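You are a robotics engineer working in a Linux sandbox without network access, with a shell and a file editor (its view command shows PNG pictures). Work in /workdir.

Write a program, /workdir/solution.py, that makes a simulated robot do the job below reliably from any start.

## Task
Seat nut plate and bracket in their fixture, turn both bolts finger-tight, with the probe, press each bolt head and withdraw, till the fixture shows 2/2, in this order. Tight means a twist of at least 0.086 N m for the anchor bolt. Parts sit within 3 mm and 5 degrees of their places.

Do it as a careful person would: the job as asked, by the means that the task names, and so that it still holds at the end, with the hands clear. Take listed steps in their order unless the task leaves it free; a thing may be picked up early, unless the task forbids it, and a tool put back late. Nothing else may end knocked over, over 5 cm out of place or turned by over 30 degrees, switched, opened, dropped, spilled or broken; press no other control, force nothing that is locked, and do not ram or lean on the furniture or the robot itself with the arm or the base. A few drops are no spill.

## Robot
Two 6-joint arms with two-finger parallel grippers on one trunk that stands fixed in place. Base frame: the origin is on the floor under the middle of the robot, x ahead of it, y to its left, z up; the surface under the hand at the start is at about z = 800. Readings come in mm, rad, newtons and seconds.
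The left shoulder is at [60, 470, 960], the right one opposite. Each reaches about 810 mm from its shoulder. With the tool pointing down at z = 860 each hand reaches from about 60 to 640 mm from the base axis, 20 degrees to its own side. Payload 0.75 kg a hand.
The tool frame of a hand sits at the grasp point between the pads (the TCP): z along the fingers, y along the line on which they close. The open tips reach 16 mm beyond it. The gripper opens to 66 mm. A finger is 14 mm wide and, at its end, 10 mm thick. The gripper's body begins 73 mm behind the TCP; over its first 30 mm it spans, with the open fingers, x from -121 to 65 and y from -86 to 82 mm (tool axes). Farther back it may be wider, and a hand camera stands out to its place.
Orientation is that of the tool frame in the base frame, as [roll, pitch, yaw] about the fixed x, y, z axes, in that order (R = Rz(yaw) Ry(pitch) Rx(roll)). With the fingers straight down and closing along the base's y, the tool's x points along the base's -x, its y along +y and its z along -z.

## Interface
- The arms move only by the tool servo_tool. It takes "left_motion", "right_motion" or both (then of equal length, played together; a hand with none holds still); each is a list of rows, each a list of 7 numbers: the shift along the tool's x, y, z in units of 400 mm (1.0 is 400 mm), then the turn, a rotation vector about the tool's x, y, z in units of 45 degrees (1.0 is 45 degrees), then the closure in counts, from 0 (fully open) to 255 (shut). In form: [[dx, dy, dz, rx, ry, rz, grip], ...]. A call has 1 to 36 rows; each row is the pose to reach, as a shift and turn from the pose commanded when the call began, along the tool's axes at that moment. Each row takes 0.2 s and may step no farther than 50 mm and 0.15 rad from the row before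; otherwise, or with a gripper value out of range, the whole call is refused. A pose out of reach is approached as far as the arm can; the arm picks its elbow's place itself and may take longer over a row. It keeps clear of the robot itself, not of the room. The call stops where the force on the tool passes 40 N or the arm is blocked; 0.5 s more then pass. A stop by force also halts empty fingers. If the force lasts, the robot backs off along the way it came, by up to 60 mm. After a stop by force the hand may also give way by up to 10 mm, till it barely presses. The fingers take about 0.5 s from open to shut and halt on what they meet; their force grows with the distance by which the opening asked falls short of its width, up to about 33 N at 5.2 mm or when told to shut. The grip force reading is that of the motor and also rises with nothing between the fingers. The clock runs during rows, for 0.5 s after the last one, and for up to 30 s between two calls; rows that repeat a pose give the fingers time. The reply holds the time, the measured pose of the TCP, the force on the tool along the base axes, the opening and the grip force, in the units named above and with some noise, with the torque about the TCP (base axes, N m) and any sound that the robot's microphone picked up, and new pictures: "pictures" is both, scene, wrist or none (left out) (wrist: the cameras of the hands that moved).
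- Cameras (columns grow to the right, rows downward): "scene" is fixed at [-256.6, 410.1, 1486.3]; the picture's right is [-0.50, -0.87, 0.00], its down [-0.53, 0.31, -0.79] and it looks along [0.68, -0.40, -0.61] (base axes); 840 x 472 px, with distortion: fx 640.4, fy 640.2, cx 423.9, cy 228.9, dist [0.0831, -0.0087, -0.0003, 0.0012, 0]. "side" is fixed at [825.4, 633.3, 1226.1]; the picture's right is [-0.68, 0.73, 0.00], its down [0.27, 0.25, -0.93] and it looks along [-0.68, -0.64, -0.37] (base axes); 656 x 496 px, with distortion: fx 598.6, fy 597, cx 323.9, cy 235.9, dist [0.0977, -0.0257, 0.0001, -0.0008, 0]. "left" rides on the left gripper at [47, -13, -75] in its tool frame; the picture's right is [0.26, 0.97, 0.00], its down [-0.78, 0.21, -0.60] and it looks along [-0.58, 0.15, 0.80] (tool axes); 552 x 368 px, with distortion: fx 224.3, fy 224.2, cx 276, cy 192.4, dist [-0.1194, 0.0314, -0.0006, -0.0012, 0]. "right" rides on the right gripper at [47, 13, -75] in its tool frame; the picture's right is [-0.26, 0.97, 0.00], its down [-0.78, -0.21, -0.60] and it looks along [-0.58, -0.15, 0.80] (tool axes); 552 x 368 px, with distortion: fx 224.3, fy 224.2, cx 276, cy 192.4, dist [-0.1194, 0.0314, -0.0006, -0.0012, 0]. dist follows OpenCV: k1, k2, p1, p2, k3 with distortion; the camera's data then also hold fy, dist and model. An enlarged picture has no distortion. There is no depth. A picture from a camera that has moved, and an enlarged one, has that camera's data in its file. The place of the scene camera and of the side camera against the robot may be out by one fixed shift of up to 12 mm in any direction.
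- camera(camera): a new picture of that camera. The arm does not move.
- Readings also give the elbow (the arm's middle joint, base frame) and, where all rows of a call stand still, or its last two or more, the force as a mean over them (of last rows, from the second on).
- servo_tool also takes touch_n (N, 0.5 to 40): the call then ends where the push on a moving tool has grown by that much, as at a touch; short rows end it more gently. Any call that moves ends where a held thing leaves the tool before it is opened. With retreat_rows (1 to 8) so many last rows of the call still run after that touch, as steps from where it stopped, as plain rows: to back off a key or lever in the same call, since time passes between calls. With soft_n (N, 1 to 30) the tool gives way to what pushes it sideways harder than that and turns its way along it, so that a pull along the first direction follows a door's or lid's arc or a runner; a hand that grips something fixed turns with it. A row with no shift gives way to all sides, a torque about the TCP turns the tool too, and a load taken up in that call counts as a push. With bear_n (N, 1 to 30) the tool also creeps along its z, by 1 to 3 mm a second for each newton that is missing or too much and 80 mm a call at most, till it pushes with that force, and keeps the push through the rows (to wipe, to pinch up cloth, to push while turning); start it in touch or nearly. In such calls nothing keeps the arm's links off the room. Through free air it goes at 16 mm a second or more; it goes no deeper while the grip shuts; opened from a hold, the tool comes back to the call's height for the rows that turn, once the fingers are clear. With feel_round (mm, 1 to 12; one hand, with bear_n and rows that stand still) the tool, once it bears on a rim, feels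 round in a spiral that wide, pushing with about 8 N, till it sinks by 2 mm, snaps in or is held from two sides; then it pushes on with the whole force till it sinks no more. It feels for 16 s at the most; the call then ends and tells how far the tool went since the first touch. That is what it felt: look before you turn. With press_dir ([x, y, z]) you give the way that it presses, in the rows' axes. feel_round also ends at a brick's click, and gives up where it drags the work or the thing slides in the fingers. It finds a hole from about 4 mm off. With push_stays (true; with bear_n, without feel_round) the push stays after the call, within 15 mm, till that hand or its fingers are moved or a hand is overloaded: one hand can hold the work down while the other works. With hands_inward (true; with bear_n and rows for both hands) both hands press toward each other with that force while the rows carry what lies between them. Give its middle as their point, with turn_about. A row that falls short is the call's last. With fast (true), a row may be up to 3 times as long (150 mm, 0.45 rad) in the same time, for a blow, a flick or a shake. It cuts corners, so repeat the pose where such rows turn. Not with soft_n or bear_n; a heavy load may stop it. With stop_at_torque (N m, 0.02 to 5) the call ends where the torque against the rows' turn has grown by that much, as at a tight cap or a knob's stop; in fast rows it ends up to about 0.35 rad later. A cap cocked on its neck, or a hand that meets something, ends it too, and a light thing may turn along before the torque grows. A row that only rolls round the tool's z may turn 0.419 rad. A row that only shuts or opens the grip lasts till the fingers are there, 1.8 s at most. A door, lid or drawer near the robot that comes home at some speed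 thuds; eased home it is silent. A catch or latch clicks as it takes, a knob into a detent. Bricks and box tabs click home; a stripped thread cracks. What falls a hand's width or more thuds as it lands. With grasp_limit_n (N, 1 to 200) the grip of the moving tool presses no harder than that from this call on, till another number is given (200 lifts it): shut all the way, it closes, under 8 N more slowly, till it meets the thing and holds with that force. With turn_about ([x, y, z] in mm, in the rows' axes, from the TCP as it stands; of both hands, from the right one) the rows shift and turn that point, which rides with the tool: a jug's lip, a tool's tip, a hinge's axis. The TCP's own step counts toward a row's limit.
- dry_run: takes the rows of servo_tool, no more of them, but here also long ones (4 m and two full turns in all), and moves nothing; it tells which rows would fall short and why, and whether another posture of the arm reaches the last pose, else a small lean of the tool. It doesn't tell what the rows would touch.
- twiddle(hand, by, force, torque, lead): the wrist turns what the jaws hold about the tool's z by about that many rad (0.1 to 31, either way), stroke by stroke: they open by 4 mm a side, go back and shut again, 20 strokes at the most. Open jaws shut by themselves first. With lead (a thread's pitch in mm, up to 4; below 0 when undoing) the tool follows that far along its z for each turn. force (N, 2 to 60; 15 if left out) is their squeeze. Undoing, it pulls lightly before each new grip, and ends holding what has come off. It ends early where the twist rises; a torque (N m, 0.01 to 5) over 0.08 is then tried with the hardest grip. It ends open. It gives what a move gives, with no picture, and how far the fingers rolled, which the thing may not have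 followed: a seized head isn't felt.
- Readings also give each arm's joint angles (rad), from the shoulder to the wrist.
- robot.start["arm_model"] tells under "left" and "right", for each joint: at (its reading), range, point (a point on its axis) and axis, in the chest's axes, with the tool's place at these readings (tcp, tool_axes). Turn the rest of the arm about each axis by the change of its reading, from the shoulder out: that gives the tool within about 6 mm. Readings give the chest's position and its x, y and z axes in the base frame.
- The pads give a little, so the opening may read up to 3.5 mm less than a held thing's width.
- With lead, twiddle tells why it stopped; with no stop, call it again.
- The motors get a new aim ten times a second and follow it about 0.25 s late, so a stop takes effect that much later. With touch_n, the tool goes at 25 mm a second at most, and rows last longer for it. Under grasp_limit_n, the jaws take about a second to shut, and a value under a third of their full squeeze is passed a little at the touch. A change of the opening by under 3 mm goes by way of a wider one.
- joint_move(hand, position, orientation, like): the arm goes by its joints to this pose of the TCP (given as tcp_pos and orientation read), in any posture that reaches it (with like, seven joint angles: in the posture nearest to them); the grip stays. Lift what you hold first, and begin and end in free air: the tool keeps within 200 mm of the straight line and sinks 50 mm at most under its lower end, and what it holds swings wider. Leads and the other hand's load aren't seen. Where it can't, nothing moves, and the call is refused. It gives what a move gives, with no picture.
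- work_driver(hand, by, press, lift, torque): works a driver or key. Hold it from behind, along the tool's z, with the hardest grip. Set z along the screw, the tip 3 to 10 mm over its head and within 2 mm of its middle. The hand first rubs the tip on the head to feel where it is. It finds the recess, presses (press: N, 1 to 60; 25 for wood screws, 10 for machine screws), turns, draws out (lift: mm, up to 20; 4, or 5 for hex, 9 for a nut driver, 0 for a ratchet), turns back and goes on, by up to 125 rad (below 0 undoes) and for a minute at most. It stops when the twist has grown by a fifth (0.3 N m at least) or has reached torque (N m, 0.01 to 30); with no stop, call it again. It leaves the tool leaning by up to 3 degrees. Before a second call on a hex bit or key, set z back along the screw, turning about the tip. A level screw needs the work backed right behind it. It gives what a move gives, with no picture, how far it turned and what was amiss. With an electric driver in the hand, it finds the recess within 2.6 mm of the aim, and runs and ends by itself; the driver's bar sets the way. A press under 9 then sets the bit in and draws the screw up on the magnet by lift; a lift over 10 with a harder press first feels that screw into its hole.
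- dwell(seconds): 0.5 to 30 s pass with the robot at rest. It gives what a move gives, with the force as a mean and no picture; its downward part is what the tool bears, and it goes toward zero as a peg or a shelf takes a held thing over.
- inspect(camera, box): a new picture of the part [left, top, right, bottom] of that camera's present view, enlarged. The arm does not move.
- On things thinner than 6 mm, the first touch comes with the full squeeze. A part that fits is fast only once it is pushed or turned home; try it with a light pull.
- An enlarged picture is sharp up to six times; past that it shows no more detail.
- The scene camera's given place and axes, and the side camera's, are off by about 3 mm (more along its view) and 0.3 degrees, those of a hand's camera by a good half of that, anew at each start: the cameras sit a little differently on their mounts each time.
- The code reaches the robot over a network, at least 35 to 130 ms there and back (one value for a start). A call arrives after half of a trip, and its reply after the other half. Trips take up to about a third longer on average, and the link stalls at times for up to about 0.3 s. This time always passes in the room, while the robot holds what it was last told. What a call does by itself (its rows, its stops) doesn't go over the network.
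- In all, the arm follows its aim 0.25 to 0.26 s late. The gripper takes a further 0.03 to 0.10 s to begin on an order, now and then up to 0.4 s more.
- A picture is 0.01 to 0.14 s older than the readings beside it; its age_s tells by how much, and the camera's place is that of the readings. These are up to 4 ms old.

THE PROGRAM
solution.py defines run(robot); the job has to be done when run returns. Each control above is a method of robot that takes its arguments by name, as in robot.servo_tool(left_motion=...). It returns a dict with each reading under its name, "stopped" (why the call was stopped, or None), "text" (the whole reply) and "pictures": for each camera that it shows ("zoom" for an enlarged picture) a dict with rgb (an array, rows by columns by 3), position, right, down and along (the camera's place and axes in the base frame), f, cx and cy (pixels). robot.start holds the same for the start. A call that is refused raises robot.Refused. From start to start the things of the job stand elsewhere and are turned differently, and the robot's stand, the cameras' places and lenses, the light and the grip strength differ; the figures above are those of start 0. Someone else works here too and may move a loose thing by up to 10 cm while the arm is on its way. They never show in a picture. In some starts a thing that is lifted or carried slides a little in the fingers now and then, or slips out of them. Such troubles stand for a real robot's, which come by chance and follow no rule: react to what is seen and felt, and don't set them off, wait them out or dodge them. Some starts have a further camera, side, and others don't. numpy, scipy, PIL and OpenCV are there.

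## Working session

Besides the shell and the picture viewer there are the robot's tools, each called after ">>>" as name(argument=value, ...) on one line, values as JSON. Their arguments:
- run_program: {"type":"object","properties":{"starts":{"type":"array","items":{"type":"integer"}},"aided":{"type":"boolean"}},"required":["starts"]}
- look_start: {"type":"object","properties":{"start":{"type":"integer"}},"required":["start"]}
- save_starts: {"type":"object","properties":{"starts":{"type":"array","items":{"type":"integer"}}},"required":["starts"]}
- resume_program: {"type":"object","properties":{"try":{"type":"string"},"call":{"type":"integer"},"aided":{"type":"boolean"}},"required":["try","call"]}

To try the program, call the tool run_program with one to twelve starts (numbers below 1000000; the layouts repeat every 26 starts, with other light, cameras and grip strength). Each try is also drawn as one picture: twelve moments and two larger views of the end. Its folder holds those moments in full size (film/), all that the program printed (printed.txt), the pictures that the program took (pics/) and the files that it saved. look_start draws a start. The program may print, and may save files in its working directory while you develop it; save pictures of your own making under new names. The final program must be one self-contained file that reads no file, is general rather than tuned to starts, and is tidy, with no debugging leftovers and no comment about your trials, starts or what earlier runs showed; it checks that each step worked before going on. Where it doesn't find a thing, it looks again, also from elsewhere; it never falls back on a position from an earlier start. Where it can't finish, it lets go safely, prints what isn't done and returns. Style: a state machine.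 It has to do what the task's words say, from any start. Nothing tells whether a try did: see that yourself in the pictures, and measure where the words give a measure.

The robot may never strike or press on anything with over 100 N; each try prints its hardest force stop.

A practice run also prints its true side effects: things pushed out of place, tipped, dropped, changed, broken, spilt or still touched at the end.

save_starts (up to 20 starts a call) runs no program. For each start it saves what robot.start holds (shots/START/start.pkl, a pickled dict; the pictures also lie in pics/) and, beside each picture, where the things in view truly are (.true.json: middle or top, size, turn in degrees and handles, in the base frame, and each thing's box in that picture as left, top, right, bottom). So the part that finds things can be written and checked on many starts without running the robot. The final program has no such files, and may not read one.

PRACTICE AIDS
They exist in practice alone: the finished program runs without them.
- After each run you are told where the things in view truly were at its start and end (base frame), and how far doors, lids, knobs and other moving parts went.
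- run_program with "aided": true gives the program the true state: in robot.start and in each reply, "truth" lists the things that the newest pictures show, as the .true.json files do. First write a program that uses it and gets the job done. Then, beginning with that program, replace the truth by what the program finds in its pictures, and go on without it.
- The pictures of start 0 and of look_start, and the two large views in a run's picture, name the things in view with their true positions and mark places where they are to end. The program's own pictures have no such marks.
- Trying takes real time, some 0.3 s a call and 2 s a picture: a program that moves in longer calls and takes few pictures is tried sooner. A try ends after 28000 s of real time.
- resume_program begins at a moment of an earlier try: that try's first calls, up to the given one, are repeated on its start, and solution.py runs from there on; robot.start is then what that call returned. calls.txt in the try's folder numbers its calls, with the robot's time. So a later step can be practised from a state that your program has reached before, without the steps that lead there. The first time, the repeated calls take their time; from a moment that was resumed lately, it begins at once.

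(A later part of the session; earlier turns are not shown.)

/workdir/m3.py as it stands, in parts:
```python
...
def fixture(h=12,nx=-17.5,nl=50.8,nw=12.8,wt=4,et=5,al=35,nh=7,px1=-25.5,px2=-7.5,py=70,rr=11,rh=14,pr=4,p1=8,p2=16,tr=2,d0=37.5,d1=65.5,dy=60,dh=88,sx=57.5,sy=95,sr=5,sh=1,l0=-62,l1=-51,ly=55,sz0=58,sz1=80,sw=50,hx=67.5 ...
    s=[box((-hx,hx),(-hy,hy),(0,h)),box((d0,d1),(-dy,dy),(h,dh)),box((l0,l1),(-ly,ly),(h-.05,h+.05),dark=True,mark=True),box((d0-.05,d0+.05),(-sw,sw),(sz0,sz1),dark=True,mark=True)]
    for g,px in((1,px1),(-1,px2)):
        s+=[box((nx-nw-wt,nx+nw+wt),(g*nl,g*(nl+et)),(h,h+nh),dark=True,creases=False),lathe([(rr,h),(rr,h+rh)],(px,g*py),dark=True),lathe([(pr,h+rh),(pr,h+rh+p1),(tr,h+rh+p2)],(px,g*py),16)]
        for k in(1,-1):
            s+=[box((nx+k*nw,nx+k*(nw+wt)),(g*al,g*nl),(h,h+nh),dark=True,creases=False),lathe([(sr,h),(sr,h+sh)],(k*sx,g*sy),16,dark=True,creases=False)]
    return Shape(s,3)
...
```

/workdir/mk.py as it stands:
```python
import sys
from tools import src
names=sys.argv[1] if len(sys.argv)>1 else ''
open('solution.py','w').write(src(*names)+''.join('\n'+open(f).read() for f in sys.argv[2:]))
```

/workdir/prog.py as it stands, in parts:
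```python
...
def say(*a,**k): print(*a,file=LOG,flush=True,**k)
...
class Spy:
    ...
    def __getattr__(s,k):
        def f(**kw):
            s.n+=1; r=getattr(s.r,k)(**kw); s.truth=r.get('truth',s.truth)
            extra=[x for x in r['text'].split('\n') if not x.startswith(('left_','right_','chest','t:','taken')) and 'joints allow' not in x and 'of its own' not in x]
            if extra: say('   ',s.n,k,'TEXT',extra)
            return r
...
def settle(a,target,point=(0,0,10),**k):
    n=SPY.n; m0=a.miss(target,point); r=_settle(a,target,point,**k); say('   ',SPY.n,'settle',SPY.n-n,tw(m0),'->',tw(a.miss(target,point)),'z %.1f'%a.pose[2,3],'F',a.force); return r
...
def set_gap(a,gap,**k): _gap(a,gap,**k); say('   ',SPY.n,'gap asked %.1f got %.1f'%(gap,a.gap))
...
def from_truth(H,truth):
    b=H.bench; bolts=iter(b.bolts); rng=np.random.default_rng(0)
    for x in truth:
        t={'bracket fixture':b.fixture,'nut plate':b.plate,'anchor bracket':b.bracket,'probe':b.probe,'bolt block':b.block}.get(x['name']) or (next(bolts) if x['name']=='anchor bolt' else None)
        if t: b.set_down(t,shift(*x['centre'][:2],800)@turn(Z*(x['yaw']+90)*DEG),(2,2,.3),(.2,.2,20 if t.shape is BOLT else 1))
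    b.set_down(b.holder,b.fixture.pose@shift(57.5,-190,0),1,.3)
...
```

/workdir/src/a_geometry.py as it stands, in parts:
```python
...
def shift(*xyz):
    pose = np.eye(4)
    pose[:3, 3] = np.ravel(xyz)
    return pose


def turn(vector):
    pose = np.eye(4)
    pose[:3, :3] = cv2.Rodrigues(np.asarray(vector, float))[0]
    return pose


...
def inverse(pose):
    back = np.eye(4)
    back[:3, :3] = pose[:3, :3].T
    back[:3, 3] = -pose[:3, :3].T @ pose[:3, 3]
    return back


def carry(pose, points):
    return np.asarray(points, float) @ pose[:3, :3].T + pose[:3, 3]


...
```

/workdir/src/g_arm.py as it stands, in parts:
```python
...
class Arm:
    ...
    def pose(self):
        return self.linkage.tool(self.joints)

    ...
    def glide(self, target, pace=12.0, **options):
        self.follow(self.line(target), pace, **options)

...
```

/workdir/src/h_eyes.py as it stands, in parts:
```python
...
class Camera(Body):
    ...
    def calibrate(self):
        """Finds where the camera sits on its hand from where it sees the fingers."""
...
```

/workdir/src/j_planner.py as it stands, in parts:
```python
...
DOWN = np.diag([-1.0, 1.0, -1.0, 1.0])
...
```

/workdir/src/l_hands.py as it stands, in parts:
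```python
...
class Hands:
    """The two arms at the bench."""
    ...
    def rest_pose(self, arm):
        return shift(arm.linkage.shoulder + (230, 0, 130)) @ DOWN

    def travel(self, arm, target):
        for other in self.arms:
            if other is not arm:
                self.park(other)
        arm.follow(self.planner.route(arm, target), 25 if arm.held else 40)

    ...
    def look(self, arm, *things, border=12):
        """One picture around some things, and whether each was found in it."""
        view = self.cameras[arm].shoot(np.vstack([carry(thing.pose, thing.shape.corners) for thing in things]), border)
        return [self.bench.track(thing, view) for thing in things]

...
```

```bash
cd /workdir && cut -c1-500 runs/012_start4/log.txt
```

```text
calib True [ 48.1  -13.16 -75.46]
    5 fit fix sup 0.76 seen 0.94 [-5.12  9.4  -2.3   0.61  1.99  1.26] sd [19.1  19.74 10.75  2.81  2.62  3.34]
    7 fit fix sup 0.76 seen 0.87 [-0.12 -0.45 -0.53  0.01  0.03 -0.06] sd [1.25 1.17 1.37 0.44 0.47 0.34]
    9 fit fix sup 0.78 seen 0.82 [ 1.09 -0.34 -0.14  0.03  0.06 -0.07] sd [0.96 1.13 1.07 0.37 0.39 0.3 ]
    10 gap asked 40.0 got 40.1
    12 fit fix sup 0.66 seen 0.65 [-0.01 -0.61  0.26 -0.07 -0.37  0.02] sd [2.87 1.24 1.43 0.36 0.39 0.31]
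    13 settle 0 [-0.44  0.39 -1.97  0.26  0.14  0.38] -> [-0.44  0.39 -1.97  0.26  0.14  0.38] z 825.5 F [ 1.5 -1.   5.5]
    35 servo_tool TEXT ['stops so far: 1, the hardest at 45 N', 'stopped in row 2 (left hand): the force on the tool passed its limit at 45 N (the readings are from after the stop); the commanded pose is now the measured one']
    36 servo_tool TEXT ['stops so far: 1, the hardest at 45 N']
    37 servo_tool TEXT ['stops so far: 1, the hardest at 45 N']
    38 servo_tool TEXT ['stops so far: 1, the hardest at 45 N']
    39 servo_tool TEXT ['stops so far: 1, the hardest at 45 N']
    40 servo_tool TEXT ['stops so far: 1, the hardest at 45 N']
    41 servo_tool TEXT ['stops so far: 1, the hardest at 45 N']
    42 servo_tool TEXT ['stops so far: 1, the hardest at 45 N']
    43 servo_tool TEXT ['stops so far: 1, the hardest at 45 N']
    44 servo_tool TEXT ['stops so far: 1, the hardest at 45 N']
    45 servo_tool TEXT ['stops so far: 1, the hardest at 45 N']
    46 servo_tool TEXT ['stops so far: 1, the hardest at 45 N']
    47 servo_tool TEXT ['stops so far: 1, the hardest at 45 N']
    48 servo_tool TEXT ['stops so far: 1, the hardest at 45 N']
    49 servo_tool TEXT ['stops so far: 1, the hardest at 45 N']
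23.5/5 22.7/5 22.0/6 20.9/5 20.3/4 19.3/5 17.9/5 16.7/6 16.3/8 16.3/12 16.3/15 16.3/15 16.2/18 16.3/19 16.3/21 16.3/23 16.5/26 16.5/29 16.5/30 16.5/34 16.5/37 16.6/4 16.7/1 16.6/3 16.6/7 16.6/10 16.6/11 16.6/14 16.6/17 16.6/17 16.7/20 16.7/22 16.7/25 16.7/27 16.7/29 16.7/32 [ 2.42 -1.14  1.18 -1.11 -0.87 -1.22]
    50 servo_tool TEXT ['stops so far: 1, the hardest at 45 N']
    51 servo_tool TEXT ['stops so far: 1, the hardest at 45 N']
    52 servo_tool TEXT ['stops so far: 1, the hardest at 45 N']
pace 1 from 28.9 to 16.4 [ 0.3 -0.9 13.2]
    53 servo_tool TEXT ['stops so far: 1, the hardest at 45 N']
    54 servo_tool TEXT ['stops so far: 1, the hardest at 45 N']
    55 servo_tool TEXT ['stops so far: 1, the hardest at 45 N']
pace 2 from 32.4 to 16.5 [-3.7  2.5 18.4]
    56 servo_tool TEXT ['stops so far: 1, the hardest at 45 N']
    57 servo_tool TEXT ['stops so far: 1, the hardest at 45 N']
    58 servo_tool TEXT ['stops so far: 1, the hardest at 45 N']
pace 3 from 31.0 to 16.7 [-0.6 -1.2 16.6]
    59 servo_tool TEXT ['stops so far: 1, the hardest at 45 N']
    60 servo_tool TEXT ['stops so far: 1, the hardest at 45 N']
    61 servo_tool TEXT ['stops so far: 1, the hardest at 45 N']
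pace 5 from 30.6 to 16.8 [ 3.2 -3.4 14.8]
    62 servo_tool TEXT ['stops so far: 1, the hardest at 45 N']
    63 servo_tool TEXT ['stops so far: 1, the hardest at 45 N']
    64 servo_tool TEXT ['stops so far: 1, the hardest at 45 N']
pace 8 from 32.4 to 16.5 [ 1.5 -0.5 20.7]
```

```bash
cd /workdir && sed -i "s/'t:','taken'))/'t:','taken','stops so far'))/" prog.py && cat > test2.py <<'E'
def test(robot):
    global VERBOSE
    VERBOSE=False
    H=Hands(robot); b=H.bench; from_truth(H,robot.start['truth']); a=H.arms[0]
    H.travel(a,shift(0,0,-110)@H.rest_pose(a)@shift(-90,0,0)); H.cameras[a].calibrate()
    for dx,yaw,z in ((-70,0,200),(-40,-.9,150),(-40,.9,150)):
        H.travel(a,b.fixture.pose@shift(dx,0,z)@turn(Z*yaw)@DOWN); H.look(a,b.fixture,border=30)
    a.set_gap(0)
    for name,yaw,axis in (('outer',-np.pi/2,1),('back',0,0),('outer2',np.pi/2,1),('front',-np.pi*.999,0)):
        R=turn(Z*yaw)@DOWN
        H.travel(a,b.fixture.pose@shift(-15,15,125)@R); H.look(a,b.fixture,border=30)
        for h in ((2,5,9,14,20,26,32,38,45,55) if name=='outer' else (3,10,20,35,50)):
            ext=(2+.44*h) if axis else (2+.35*h if name=='back' else 9+.2*h)
            T=b.fixture.pose@shift(38.8-ext,15,87.5+16-h)@R
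            a.glide(shift(-16,0,0)@T,pace=6); a.settle(shift(-14,0,0)@T,across=2,upward=1.2,degrees=1)
            try: a.glide(shift(3,0,0)@T,pace=2,touching=True)
            except Setback: pass
            e=carry(inverse(a.pose)@b.fixture.pose,[38.8,15,87.5])
            say('RES',name,'edge in tool',e,'visual %.1f'%ext,a.force,a.gap)
            a.glide(shift(-16,0,0)@T,pace=6)
E
python mk.py abcdefghijl prog.py test2.py
```

```text
(no output)
```

>>> run_program(starts=[10], aided=true)

```text
start 10: the program ran to its end; ended at 215 s after 115 calls; force stops 0; side effects: none; picture: runs/013_start10/film.png
truly, at the start (base frame, mm): nut plate middle [332.0, 404.0, 807.0], turned 28.0 degrees; anchor bracket middle [448.0, 494.0, 819.0], turned -98.0 degrees; anchor bolt middle [462.0, 229.0, 813.0], turned 103.0 degrees; anchor bolt middle [366.0, 96.0, 813.0], turned -75.0 degrees; probe middle [307.0, -63.0, 890.0], turned -99.0 degrees; bracket fixture middle [358.0, 240.0, 844.0], turned -90.0 degrees; shop rag middle [373.0, -192.0, 801.0]; left nest clamp middle [605.0, 481.0, 882.0], turned to 0.0 degrees (shut 0.0, open 100.0); battery charger plug middle [740.0, -280.0, 940.0], turned -90.0 degrees; alignment pin middle [545.0, 550.0, 827.0], turned -70.0 degrees; battery charger middle [660.0, -240.0, 823.0], turned -90.0 degrees; seat pan middle [629.0, 240.0, 843.0], turned -90.0 degrees; bolt block middle [305.0, 50.0, 811.0], turned -90.0 degrees; alignment pin middle [545.0, 585.0, 827.0], turned -90.0 degrees; battery charger cord middle [710.0, -275.0, 828.0]
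truly, at the end (base frame, mm): nut plate middle [332.0, 404.0, 807.0], turned 28.0 degrees; anchor bracket middle [448.0, 494.0, 819.0], turned -98.0 degrees; anchor bolt middle [462.0, 229.0, 813.0], turned 103.0 degrees; anchor bolt middle [366.0, 96.0, 813.0], turned -75.0 degrees; probe middle [307.0, -63.0, 890.0], turned -99.0 degrees; bracket fixture middle [358.0, 240.0, 844.0], turned -90.0 degrees; bolt block middle [305.0, 50.0, 811.0], turned -90.0 degrees; seat pan middle [629.0, 240.0, 843.0], turned -90.0 degrees; left nest clamp middle [605.0, 481.0, 882.0], turned to 0.0 degrees (shut 0.0, open 100.0); alignment pin middle [545.0, 550.0, 827.0], turned -70.0 degrees; right nest clamp middle [605.0, -1.0, 882.0], turned to 0.0 degrees (shut 0.0, open 100.0); alignment pin middle [545.0, 585.0, 827.0], turned -90.0 degrees; shop rag middle [373.0, -192.0, 801.0]; flange bolt middle [545.0, 665.0, 826.0], turned -44.0 degrees
truly, parts that move: left nest clamp turns from 0 (shut) to 100 (open) degrees: 0 at the start, 0 to 0 on the way, 0 at the end; right nest clamp turns from 0 (shut) to 100 (open) degrees: 0 at the start, 0 to 0 on the way, 0 at the end; right bench drawer slides from 0 (shut) to 330 (open) mm: 0 at the start, 0 to 0 on the way, 0 at the end
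```

```bash
cd /workdir && grep -v settle runs/013_start10/log.txt | cut -c1-200
```

```text
    5 fit fix sup 0.70 seen 0.93 [-6.35  3.74 -2.62 -0.01  1.71  1.13] sd [18.74 19.06  9.42  2.7   2.69  3.38]
    7 fit fix sup 0.76 seen 0.87 [ 0.63 -0.29 -0.17  0.07  0.15 -0.06] sd [1.28 1.25 1.39 0.44 0.47 0.35]
    9 fit fix sup 0.75 seen 0.82 [-0.03 -0.72 -0.45  0.08  0.31  0.  ] sd [0.98 1.12 1.07 0.36 0.4  0.3 ]
    10 gap asked 0.0 got 0.0
    12 fit fix sup 0.77 seen 0.53 [-0.31  0.3   0.22  0.03  0.18  0.  ] sd [0.85 0.98 0.94 0.34 0.37 0.29]
RES outer edge in tool [ 0.1   9.71 12.91] visual 2.9 [-27.2  12.4   4.6] 0.0
RES outer edge in tool [ 0.58  9.77 14.5 ] visual 4.2 [-24.9  11.9   4.4] 0.0
RES outer edge in tool [0.4  9.87 8.34] visual 6.0 [-20.4  10.5   2.5] 0.0
RES outer edge in tool [0.68 9.96 4.34] visual 8.2 [-16.1   9.2   1. ] 0.0
RES outer edge in tool [-0.17 10.01 -3.78] visual 10.8 [-16.9   8.3   1.4] 0.0
RES outer edge in tool [ 0.49 11.4  -6.5 ] visual 13.4 [-11.3   6.3  -1.4] 0.0
RES outer edge in tool [ -0.48  16.24 -17.96] visual 16.1 [-14.1   7.8   1.6] 0.0
RES outer edge in tool [  1.62  23.88 -19.66] visual 18.7 [-23.6  10.8   3.4] 0.0
RES outer edge in tool [  1.18  23.87 -29.21] visual 21.8 [-15.6   5.6   6.5] 0.0
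RES outer edge in tool [  0.11  24.39 -36.49] visual 26.2 [-11.6   7.1   0.8] 0.0
    51 fit fix sup 0.78 seen 0.65 [-0.49 -0.22  0.06  0.    0.1  -0.03] sd [1.91 1.58 1.36 0.37 0.42 0.35]
RES back edge in tool [-7.71 -0.07 13.31] visual 3.0 [-26.3  11.9   5. ] 0.0
RES back edge in tool [-7.92  1.05 10.08] visual 5.5 [-22.2  10.5   3.8] 0.0
RES back edge in tool [-7.91  0.44 -4.01] visual 9.0 [-16.3   9.3   0.3] 0.0
RES back edge in tool [-19.05  -0.33 -21.21] visual 14.2 [-24.7  11.    5.6] 0.0
RES back edge in tool [-19.14   0.08 -33.42] visual 19.5 [-17.1   8.    2.5] 0.0
    72 fit fix sup 0.78 seen 0.52 [ 0.31 -0.51  0.4   0.02 -0.41 -0.13] sd [1.54 1.36 1.22 0.35 0.4  0.33]
RES outer2 edge in tool [ 0.4  -9.54 11.29] visual 3.3 [-26.2  13.2   5.6] 0.0
RES outer2 edge in tool [ 0.25 -9.54  8.83] visual 6.4 [-22.7  12.1   3.5] 0.0
RES outer2 edge in tool [-0.48 -9.81 -4.16] visual 10.8 [-15.    7.9   0.5] 0.0
RES outer2 edge in tool [  0.21 -15.64 -16.52] visual 17.4 [-14.2   7.1  -0.1] 0.0
RES outer2 edge in tool [ -0.3  -23.74 -35.1 ] visual 24.0 [-14.4   6.1   4. ] 0.0
    95 fit fix sup 0.76 seen 0.79 [-0.2   0.43 -0.04  0.03  0.17  0.08] sd [1.65 1.43 1.29 0.39 0.4  0.36]
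RES front edge in tool [ 7.94  0.67 11.21] visual 9.6 [-12.7   6.3  -1. ] 0.0
RES front edge in tool [8.77 0.22 8.14] visual 11.0 [-12.    7.3  -1. ] 0.0
RES front edge in tool [ 9.73 -0.91 -4.32] visual 13.0 [-11.4   6.9  -1.2] 0.0
RES front edge in tool [ 14.9    0.74 -19.28] visual 16.0 [-13.7   7.2  -0.6] 0.0
RES front edge in tool [ 17.25   0.91 -34.95] visual 19.0 [-11.4   7.3   0.4] 0.0
```

```bash
cd /workdir && ls -la . src && wc -l src/*.py *.py && cat src/a_geometry.py src/b_shapes.py src/c_models.py
```

```text
.:
total 204
drwxr-xr-x  8 agent agent  4096 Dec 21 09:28 .
drwxr-xr-x 22 root  root   4096 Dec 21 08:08 ..
-rw-r--r--  1 agent agent  1824 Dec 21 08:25 dev.py
-rw-r--r--  1 agent agent  2043 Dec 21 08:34 dimfit.py
-rw-r--r--  1 agent agent   566 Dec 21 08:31 dimview.py
-rw-r--r--  1 agent agent   670 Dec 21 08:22 grid.py
-rw-r--r--  1 agent agent     0 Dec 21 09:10 log.txt
-rw-r--r--  1 agent agent   418 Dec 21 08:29 m1.py
-rw-r--r--  1 agent agent  2890 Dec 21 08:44 m10.py
-rw-r--r--  1 agent agent  1175 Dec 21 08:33 m2.py
-rw-r--r--  1 agent agent  1235 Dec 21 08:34 m3.py
-rw-r--r--  1 agent agent  2890 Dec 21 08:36 m4.py
-rw-r--r--  1 agent agent  1259 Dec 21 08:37 m5.py
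-rw-r--r--  1 agent agent   506 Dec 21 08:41 m6.py
-rw-r--r--  1 agent agent  1277 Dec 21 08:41 m7.py
-rw-r--r--  1 agent agent  2207 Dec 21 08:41 m8.py
-rw-r--r--  1 agent agent  3147 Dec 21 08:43 m9.py
-rw-r--r--  1 agent agent   172 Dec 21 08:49 mk.py
-rw-r--r--  1 agent agent   553 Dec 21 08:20 mont.py
drwxr-xr-x  2 agent agent  4096 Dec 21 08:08 pics
-rw-r--r--  1 agent agent  3233 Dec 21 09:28 prog.py
-rw-r--r--  1 agent agent   762 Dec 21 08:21 reach.py
drwxr-xr-x 27 agent agent  4096 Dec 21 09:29 runs
drwxr-xr-x 42 agent agent  4096 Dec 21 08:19 shots
-rw-r--r--  1 agent agent 58806 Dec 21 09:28 solution.py
drwxr-xr-x  2 agent agent  4096 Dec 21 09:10 src
drwxr-xr-x  3 agent agent  4096 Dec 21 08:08 start0
-rw-r--r--  1 agent agent   866 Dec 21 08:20 summ.py
-rw-r--r--  1 agent agent  1104 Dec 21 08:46 t1.py
-rw-r--r--  1 agent agent   990 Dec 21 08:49 t2.py
-rw-r--r--  1 agent agent  1506 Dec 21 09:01 t3.py
-rw-r--r--  1 agent agent  1265 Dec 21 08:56 t4.py
-rw-r--r--  1 agent agent  2210 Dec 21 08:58 t5.py
-rw-r--r--  1 agent agent  1627 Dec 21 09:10 test1.py
-rw-r--r--  1 agent agent  1228 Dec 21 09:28 test2.py
-rw-r--r--  1 agent agent  1569 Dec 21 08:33 tools.py
drwxr-xr-x  2 agent agent  4096 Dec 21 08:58 v

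src:
total 80
drwxr-xr-x 2 agent agent  4096 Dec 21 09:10 .
drwxr-xr-x 8 agent agent  4096 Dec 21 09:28 ..
-rw-r--r-- 1 agent agent  2102 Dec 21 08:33 a_geometry.py
-rw-r--r-- 1 agent agent  5378 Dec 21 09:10 b_shapes.py
-rw-r--r-- 1 agent agent  3989 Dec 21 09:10 c_models.py
-rw-r--r-- 1 agent agent 10424 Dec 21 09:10 d_view.py
-rw-r--r-- 1 agent agent  2466 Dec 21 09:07 e_linkage.py
-rw-r--r-- 1 agent agent  2707 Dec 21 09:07 f_belief.py
-rw-r--r-- 1 agent agent  6371 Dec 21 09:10 g_arm.py
-rw-r--r-- 1 agent agent  3120 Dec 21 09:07 h_eyes.py
-rw-r--r-- 1 agent agent  5875 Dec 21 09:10 i_bench.py
-rw-r--r-- 1 agent agent  8665 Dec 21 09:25 j_planner.py
-rw-r--r-- 1 agent agent  3246 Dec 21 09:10 l_hands.py
    85 src/a_geometry.py
   110 src/b_shapes.py
    62 src/c_models.py
   178 src/d_view.py
    44 src/e_linkage.py
    72 src/f_belief.py
   123 src/g_arm.py
    56 src/h_eyes.py
   107 src/i_bench.py
   165 src/j_planner.py
    78 src/l_hands.py
    31 dev.py
    38 dimfit.py
    15 dimview.py
    11 grid.py
     8 m1.py
    48 m10.py
    17 m2.py
    14 m3.py
    32 m4.py
    24 m5.py
     8 m6.py
    19 m7.py
    34 m8.py
    48 m9.py
     4 mk.py
    12 mont.py
    56 prog.py
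    18 reach.py
  1158 solution.py
    17 summ.py
    22 t1.py
    13 t2.py
    24 t3.py
    19 t4.py
    33 t5.py
    24 test1.py
    20 test2.py
    23 tools.py
  2870 total
import itertools

import cv2
import numpy as np
from scipy.spatial import ConvexHull
from scipy.spatial.transform import Rotation

DEG = np.pi / 180
X, Y, Z = np.eye(3)


# ---------------------------------------------------------------- geometry (mm, rad, 4 x 4 poses)

def shift(*xyz):
    pose = np.eye(4)
    pose[:3, 3] = np.ravel(xyz)
    return pose


def turn(vector):
    pose = np.eye(4)
    pose[:3, :3] = cv2.Rodrigues(np.asarray(vector, float))[0]
    return pose


def frame(origin, x, y, z):
    pose = shift(origin)
    pose[:3, :3] = np.column_stack([x, y, z])
    return pose


def inverse(pose):
    back = np.eye(4)
    back[:3, :3] = pose[:3, :3].T
    back[:3, 3] = -pose[:3, :3].T @ pose[:3, 3]
    return back


def carry(pose, points):
    return np.asarray(points, float) @ pose[:3, :3].T + pose[:3, 3]


def unit(v):
    return v / np.maximum(np.linalg.norm(v, axis=-1, keepdims=True), 1e-9)


def length(v):
    return float(np.linalg.norm(v))


def rotation_vector(pose):
    return Rotation.from_matrix(pose[:3, :3]).as_rotvec()


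def nudged(pose, twist):
    """The pose, shifted by twist[:3] and turned about its own origin by twist[3:], both in the outer axes."""
    moved = turn(twist[3:]) @ pose
    moved[:3, 3] = pose[:3, 3] + twist[:3]
    return moved


def twist_between(start, end):
    return np.r_[end[:3, 3] - start[:3, 3], rotation_vector(end @ inverse(start))]


def cross_matrix(v):
    return np.array([[0, -v[2], v[1]], [v[2], 0, -v[0]], [-v[1], v[0], 0]])


def lever(arm):
    """Maps a twist about one point to the same motion about a point that lies `arm` from it."""
    matrix = np.eye(6)
    matrix[:3, 3:] = -cross_matrix(arm)
    return matrix


def spread(mm, degrees, axes=np.eye(4)):
    """The covariance of a twist, from its standard deviations along and about the axes of a pose."""
    sigma = np.r_[np.broadcast_to(mm, 3), np.broadcast_to(degrees, 3) * DEG]
    scaled = np.kron(np.eye(2), axes[:3, :3]) * sigma
    return scaled @ scaled.T


def wrapped(angle, period=2 * np.pi):
    return (angle + period / 2) % period - period / 2


# ---------------------------------------------------------------- shapes made of convex solids

class Solid:
    """A convex solid. A dark one is darker than what surrounds it; a flat mark has no sides."""

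    def __init__(self, corners, dark=False, mark=False, creases=True):
        self.corners = np.asarray(corners, float)
        self.low, self.high = self.corners.min(axis=0), self.corners.max(axis=0)
        self.dark, self.mark, self.creases = dark, mark, creases
        self.hull = ConvexHull(self.corners)
        self.planes = np.unique(self.hull.equations.round(5), axis=0)

    def distance(self, points):
        """A lower bound of each point's distance from the solid; below 0 inside it."""
        return (points @ self.planes[:, :3].T + self.planes[:, 3]).max(axis=1)

    def hides(self, eye, points, margin=-0.15):
        at_eye = self.planes[:, :3] @ eye + self.planes[:, 3] - margin
        at_point = points @ self.planes[:, :3].T + self.planes[:, 3] - margin
        with np.errstate(divide='ignore', invalid='ignore'):
            share = at_eye / (at_eye - at_point)
        enters = np.where((at_eye > 0) & (at_point <= 0), share, 0).max(axis=1)
        leaves = np.where((at_eye <= 0) & (at_point > 0), share, 1).min(axis=1)
        return (enters < leaves) & ~((at_eye > 0) & (at_point > 0)).any(axis=1)

    def edge_samples(self, step):
        """Rows of point, tangent, the two faces' normals, length, is a crease, is dark."""
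        rows, normals = [], self.hull.equations[:, :3]
        for face, others in enumerate(self.hull.neighbors):
            for other in others[others > face]:
                bend = normals[face] @ normals[other]
                a, b = self.corners[np.intersect1d(self.hull.simplices[face], self.hull.simplices[other])]
                if bend > 0.9998 or length(b - a) < 0.3:
                    continue
                count = max(1, round(length(b - a) / step))
                for share in (np.arange(count) + 0.5) / count:
                    rows.append(np.r_[a + share * (b - a), unit(b - a), normals[face], normals[other],
                                      length(b - a) / count, self.creases and bend < 0.8, self.dark])
        return np.array(rows)


def box(x, y, z, **kind):
    return Solid(list(itertools.product(sorted(x), sorted(y), sorted(z))), **kind)


def prism(outline, z, **kind):
    return Solid([(x, y, level) for x, y in outline for level in z], **kind)


def lathe(profile, at=(0, 0), sides=28, **kind):
    """A solid of revolution from (radius, height) pairs."""
    angles = np.arange(sides) * 2 * np.pi / sides
    return Solid([(at[0] + r * np.cos(a), at[1] + r * np.sin(a), z) for r, z in profile for a in angles], **kind)


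def disc(radius, z, at=(0, 0), **kind):
    return lathe([(radius, z - 0.05), (radius, z + 0.05)], at, sides=16, mark=True, **kind)


def rounded(half_x, half_y, radius):
    arc = np.linspace(0, np.pi / 2, 4)
    return [(sx * (half_x - radius + radius * np.cos(a)), sy * (half_y - radius + radius * np.sin(a)))
            for sx in (-1, 1) for sy in (-1, 1) for a in arc]


class Shape:
    """A rigid thing, with samples along its edges. It looks the same after each `period` about its z; 0: at any turn."""

    def __init__(self, solids, step, period=2 * np.pi):
        self.solids = [solid for solid in solids if not solid.mark]
        self.corners = np.vstack([solid.corners for solid in self.solids])
        self.low, self.high = self.corners.min(axis=0), self.corners.max(axis=0)
        self.middle, self.radius = (self.low + self.high) / 2, length(self.high - self.low) / 2
        self.period = period
        kept = []
        for solid in solids:
            rows = solid.edge_samples(step)
            point, first, second = rows[:, :3], rows[:, 6:9], rows[:, 9:12]
            others = [other for other in self.solids if other is not solid]
            if solid.mark:
                rows = rows[~self.covers(others, point + 0.3 * (first + second))]
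            elif others:
                a, b, both = (self.covers(others, point + 0.2 * v) for v in (first - second, second - first, first + second))
                rows = rows[~((a | b) & ~both | a & b)]
            kept.append(rows)
        self.edges = np.vstack(kept)
        self.cloud = self.edges[np.unique(np.round(self.edges[:, :3] / 7), axis=0, return_index=True)[1], :3]

    @staticmethod
    def covers(solids, points):
        return np.any([solid.distance(points) < 0 for solid in solids], axis=0)

    def hides(self, eye, points, margin=-0.15):
        return np.any([solid.hides(eye, points, margin) for solid in self.solids], axis=0)

    def distance(self, points):
        return np.min([solid.distance(points) for solid in self.solids], axis=0)

    def visible_edges(self, eye):
        """Points, tangents, outward directions, lengths and darkness of the edges that face the eye."""
        edges = self.edges
        sight = eye - edges[:, :3]
        first, second = (edges[:, 6:9] * sight).sum(axis=1) > 0, (edges[:, 9:12] * sight).sum(axis=1) > 0
        outline = first != second
        keep = outline | first & second & (edges[:, 13] > 0)
        keep[keep] = ~self.hides(eye, edges[keep, :3])
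        edges = edges[keep]
        return edges[:, :3], edges[:, 3:6], edges[:, 6:9] + edges[:, 9:12], edges[:, 12], edges[:, 14] * outline[keep]


# ---------------------------------------------------------------- the things of the job, each standing on z = 0

TABLE = 800.0
DECK, REST = 12.0, 26.0                         # heights of the fixture's plate and of the bracket's rests
NEST_X, HOLE_Y = -17.8, 30.0                    # the two bolt holes, on the fixture
PINS = ((-25.9, 70.0), (-7.9, -70.0))
BRACKET_X, SHEET = -10.8, 2.2                   # the seated bracket's origin, and its thickness
SHANK, BOLT_TOP, PITCH = 16.0, 26.0, 1.5
SCREEN = ((38.8, 50.0, 82.4), (38.8, -50.0, 82.4), (38.8, -50.0, 60.5), (38.8, 50.0, 60.5))


def fixture_shape(loaded=False):
    solids = [box((-67.3, 67.3), (-105, 105), (0, DECK)), box((38.8, 66), (-59.3, 59.3), (DECK, 87)),
              box((-61.4, -50.5), (-55, 55), (DECK - 0.05, DECK + 0.05), dark=True, mark=True),
              box((38.75, 38.85), (-50, 50), (60.5, 82.4), dark=True, mark=True)]
    black = dict(dark=True, creases=False)
    for side, pin in zip((1, -1), PINS):
        solids += [lathe([(4, REST), (4, REST + 11), (1.8, REST + 16.8)], pin, 16)]
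        solids += [lathe([(5, DECK), (5, DECK + 1)], (x, side * 95.2), 16, **black) for x in (-57.6, 57.6)]
        if not loaded:
            solids += [lathe([(10.8, DECK), (10.8, REST - 0.4)], pin, dark=True),
                       box((NEST_X - 16.7, NEST_X + 16.7), (side * 50.9, side * 55.7), (DECK, 18.8), **black)]
            solids += [box((NEST_X + k * 12.9, NEST_X + k * 16.7), (side * 34.4, side * 50.9), (DECK, 18.8), **black)
                       for k in (1, -1)]
    return Shape(solids, 3)


def bracket_shape():
    half = [(-31, 73), (-19, 85), (28, 85), (31, 82)]
    solids = [prism(half + [(x, -y) for x, y in half], (0, SHEET))]
    solids += [Solid([(x, side * y, z) for x in (28, 31) for side in (1, -1) for y, z in outline])
               for outline in (((80, SHEET), (80, 13.6), (40, 19.7)), ((40, 19.69), (24, 37.8)))]
    solids += [disc(6.3, SHEET, (NEST_X - BRACKET_X, y)) for y in (-HOLE_Y, HOLE_Y)]
    solids += [disc(4.8, SHEET, (x - BRACKET_X, y)) for x, y in PINS]
    solids += [box((-21, 28), (y - 1.9, y + 1.9), (SHEET - 0.05, SHEET + 0.05), mark=True) for y in (-52.2, 0, 52.2)]
    solids += [Solid([(x + e, y, 24.4 + z) for e in (-0.05, 0.05) for y, z in rounded(13, 5.4, 4.5)], mark=True)
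               for x in (28, 31)]
    return Shape(solids, 3)


def finger_shape(gap, whole=False):
    """Both fingers, in the tool's frame: their tapering ends, or the whole of them."""
    levels = [((8.7, -1.3), (0, 1.7), 15.5), ((18.8, -19.4), (5, 24.4), -36)]
    levels += [((28, -28), (5, 25.7), -50), ((28, -28), (5, 25.7), -70)] if whole else []
    return Shape([Solid([(x, side * (gap / 2 + y), z) for xs, ys, z in levels for x in xs for y in ys],
                        dark=True, creases=False) for side in (1, -1)], 30 if whole else 1.5)


FIXTURE, LOADED_FIXTURE, BRACKET = fixture_shape(), fixture_shape(loaded=True), bracket_shape()
PLATE = Shape([prism(rounded(11.9, 50, 2.5), (0, 14))] + [disc(6.1, 14, (0, y)) for y in (-HOLE_Y, HOLE_Y)], 2.5, np.pi)
BOLT = Shape([lathe([(4.2, 0), (4.9, 0.8), (4.9, SHANK)], sides=20),
              lathe([(11, SHANK), (11, SHANK + 1.2), (7.5, SHANK + 2.3)]),
              lathe([(8.08, SHANK + 1.8), (8.08, BOLT_TOP - 0.5)], sides=6)], 1.2, np.pi / 3)
PROBE = Shape([lathe([(13, 0), (13, 26), (9, 30)], dark=True), lathe([(9, 30), (9, 42)], dark=True),
               lathe([(9.3, 42), (9.3, 57)]), lathe([(9, 57), (9, 68)], dark=True),
               lathe([(10.5, 68), (17, 79), (17, 85)]), lathe([(16, 85), (16, 153)], dark=True),
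               lathe([(17, 153), (17, 176), (14, 180)])], 3, 0)
HOLDER = Shape([box((-35, 35), (-35, 35), (0, 7.8), dark=True), lathe([(21.1, 7.8), (21.1, 58.3)]), disc(17.3, 58.3),
                box((-33.3, -23.1), (-20, 20), (7.75, 7.85), mark=True)], 3)
BLOCK = Shape([prism(rounded(16, 40, 3), (0, 21.8))] + [disc(5.8, 21.8, (0, y), dark=True) for y in (-22, 22)], 2.5, np.pi)
```

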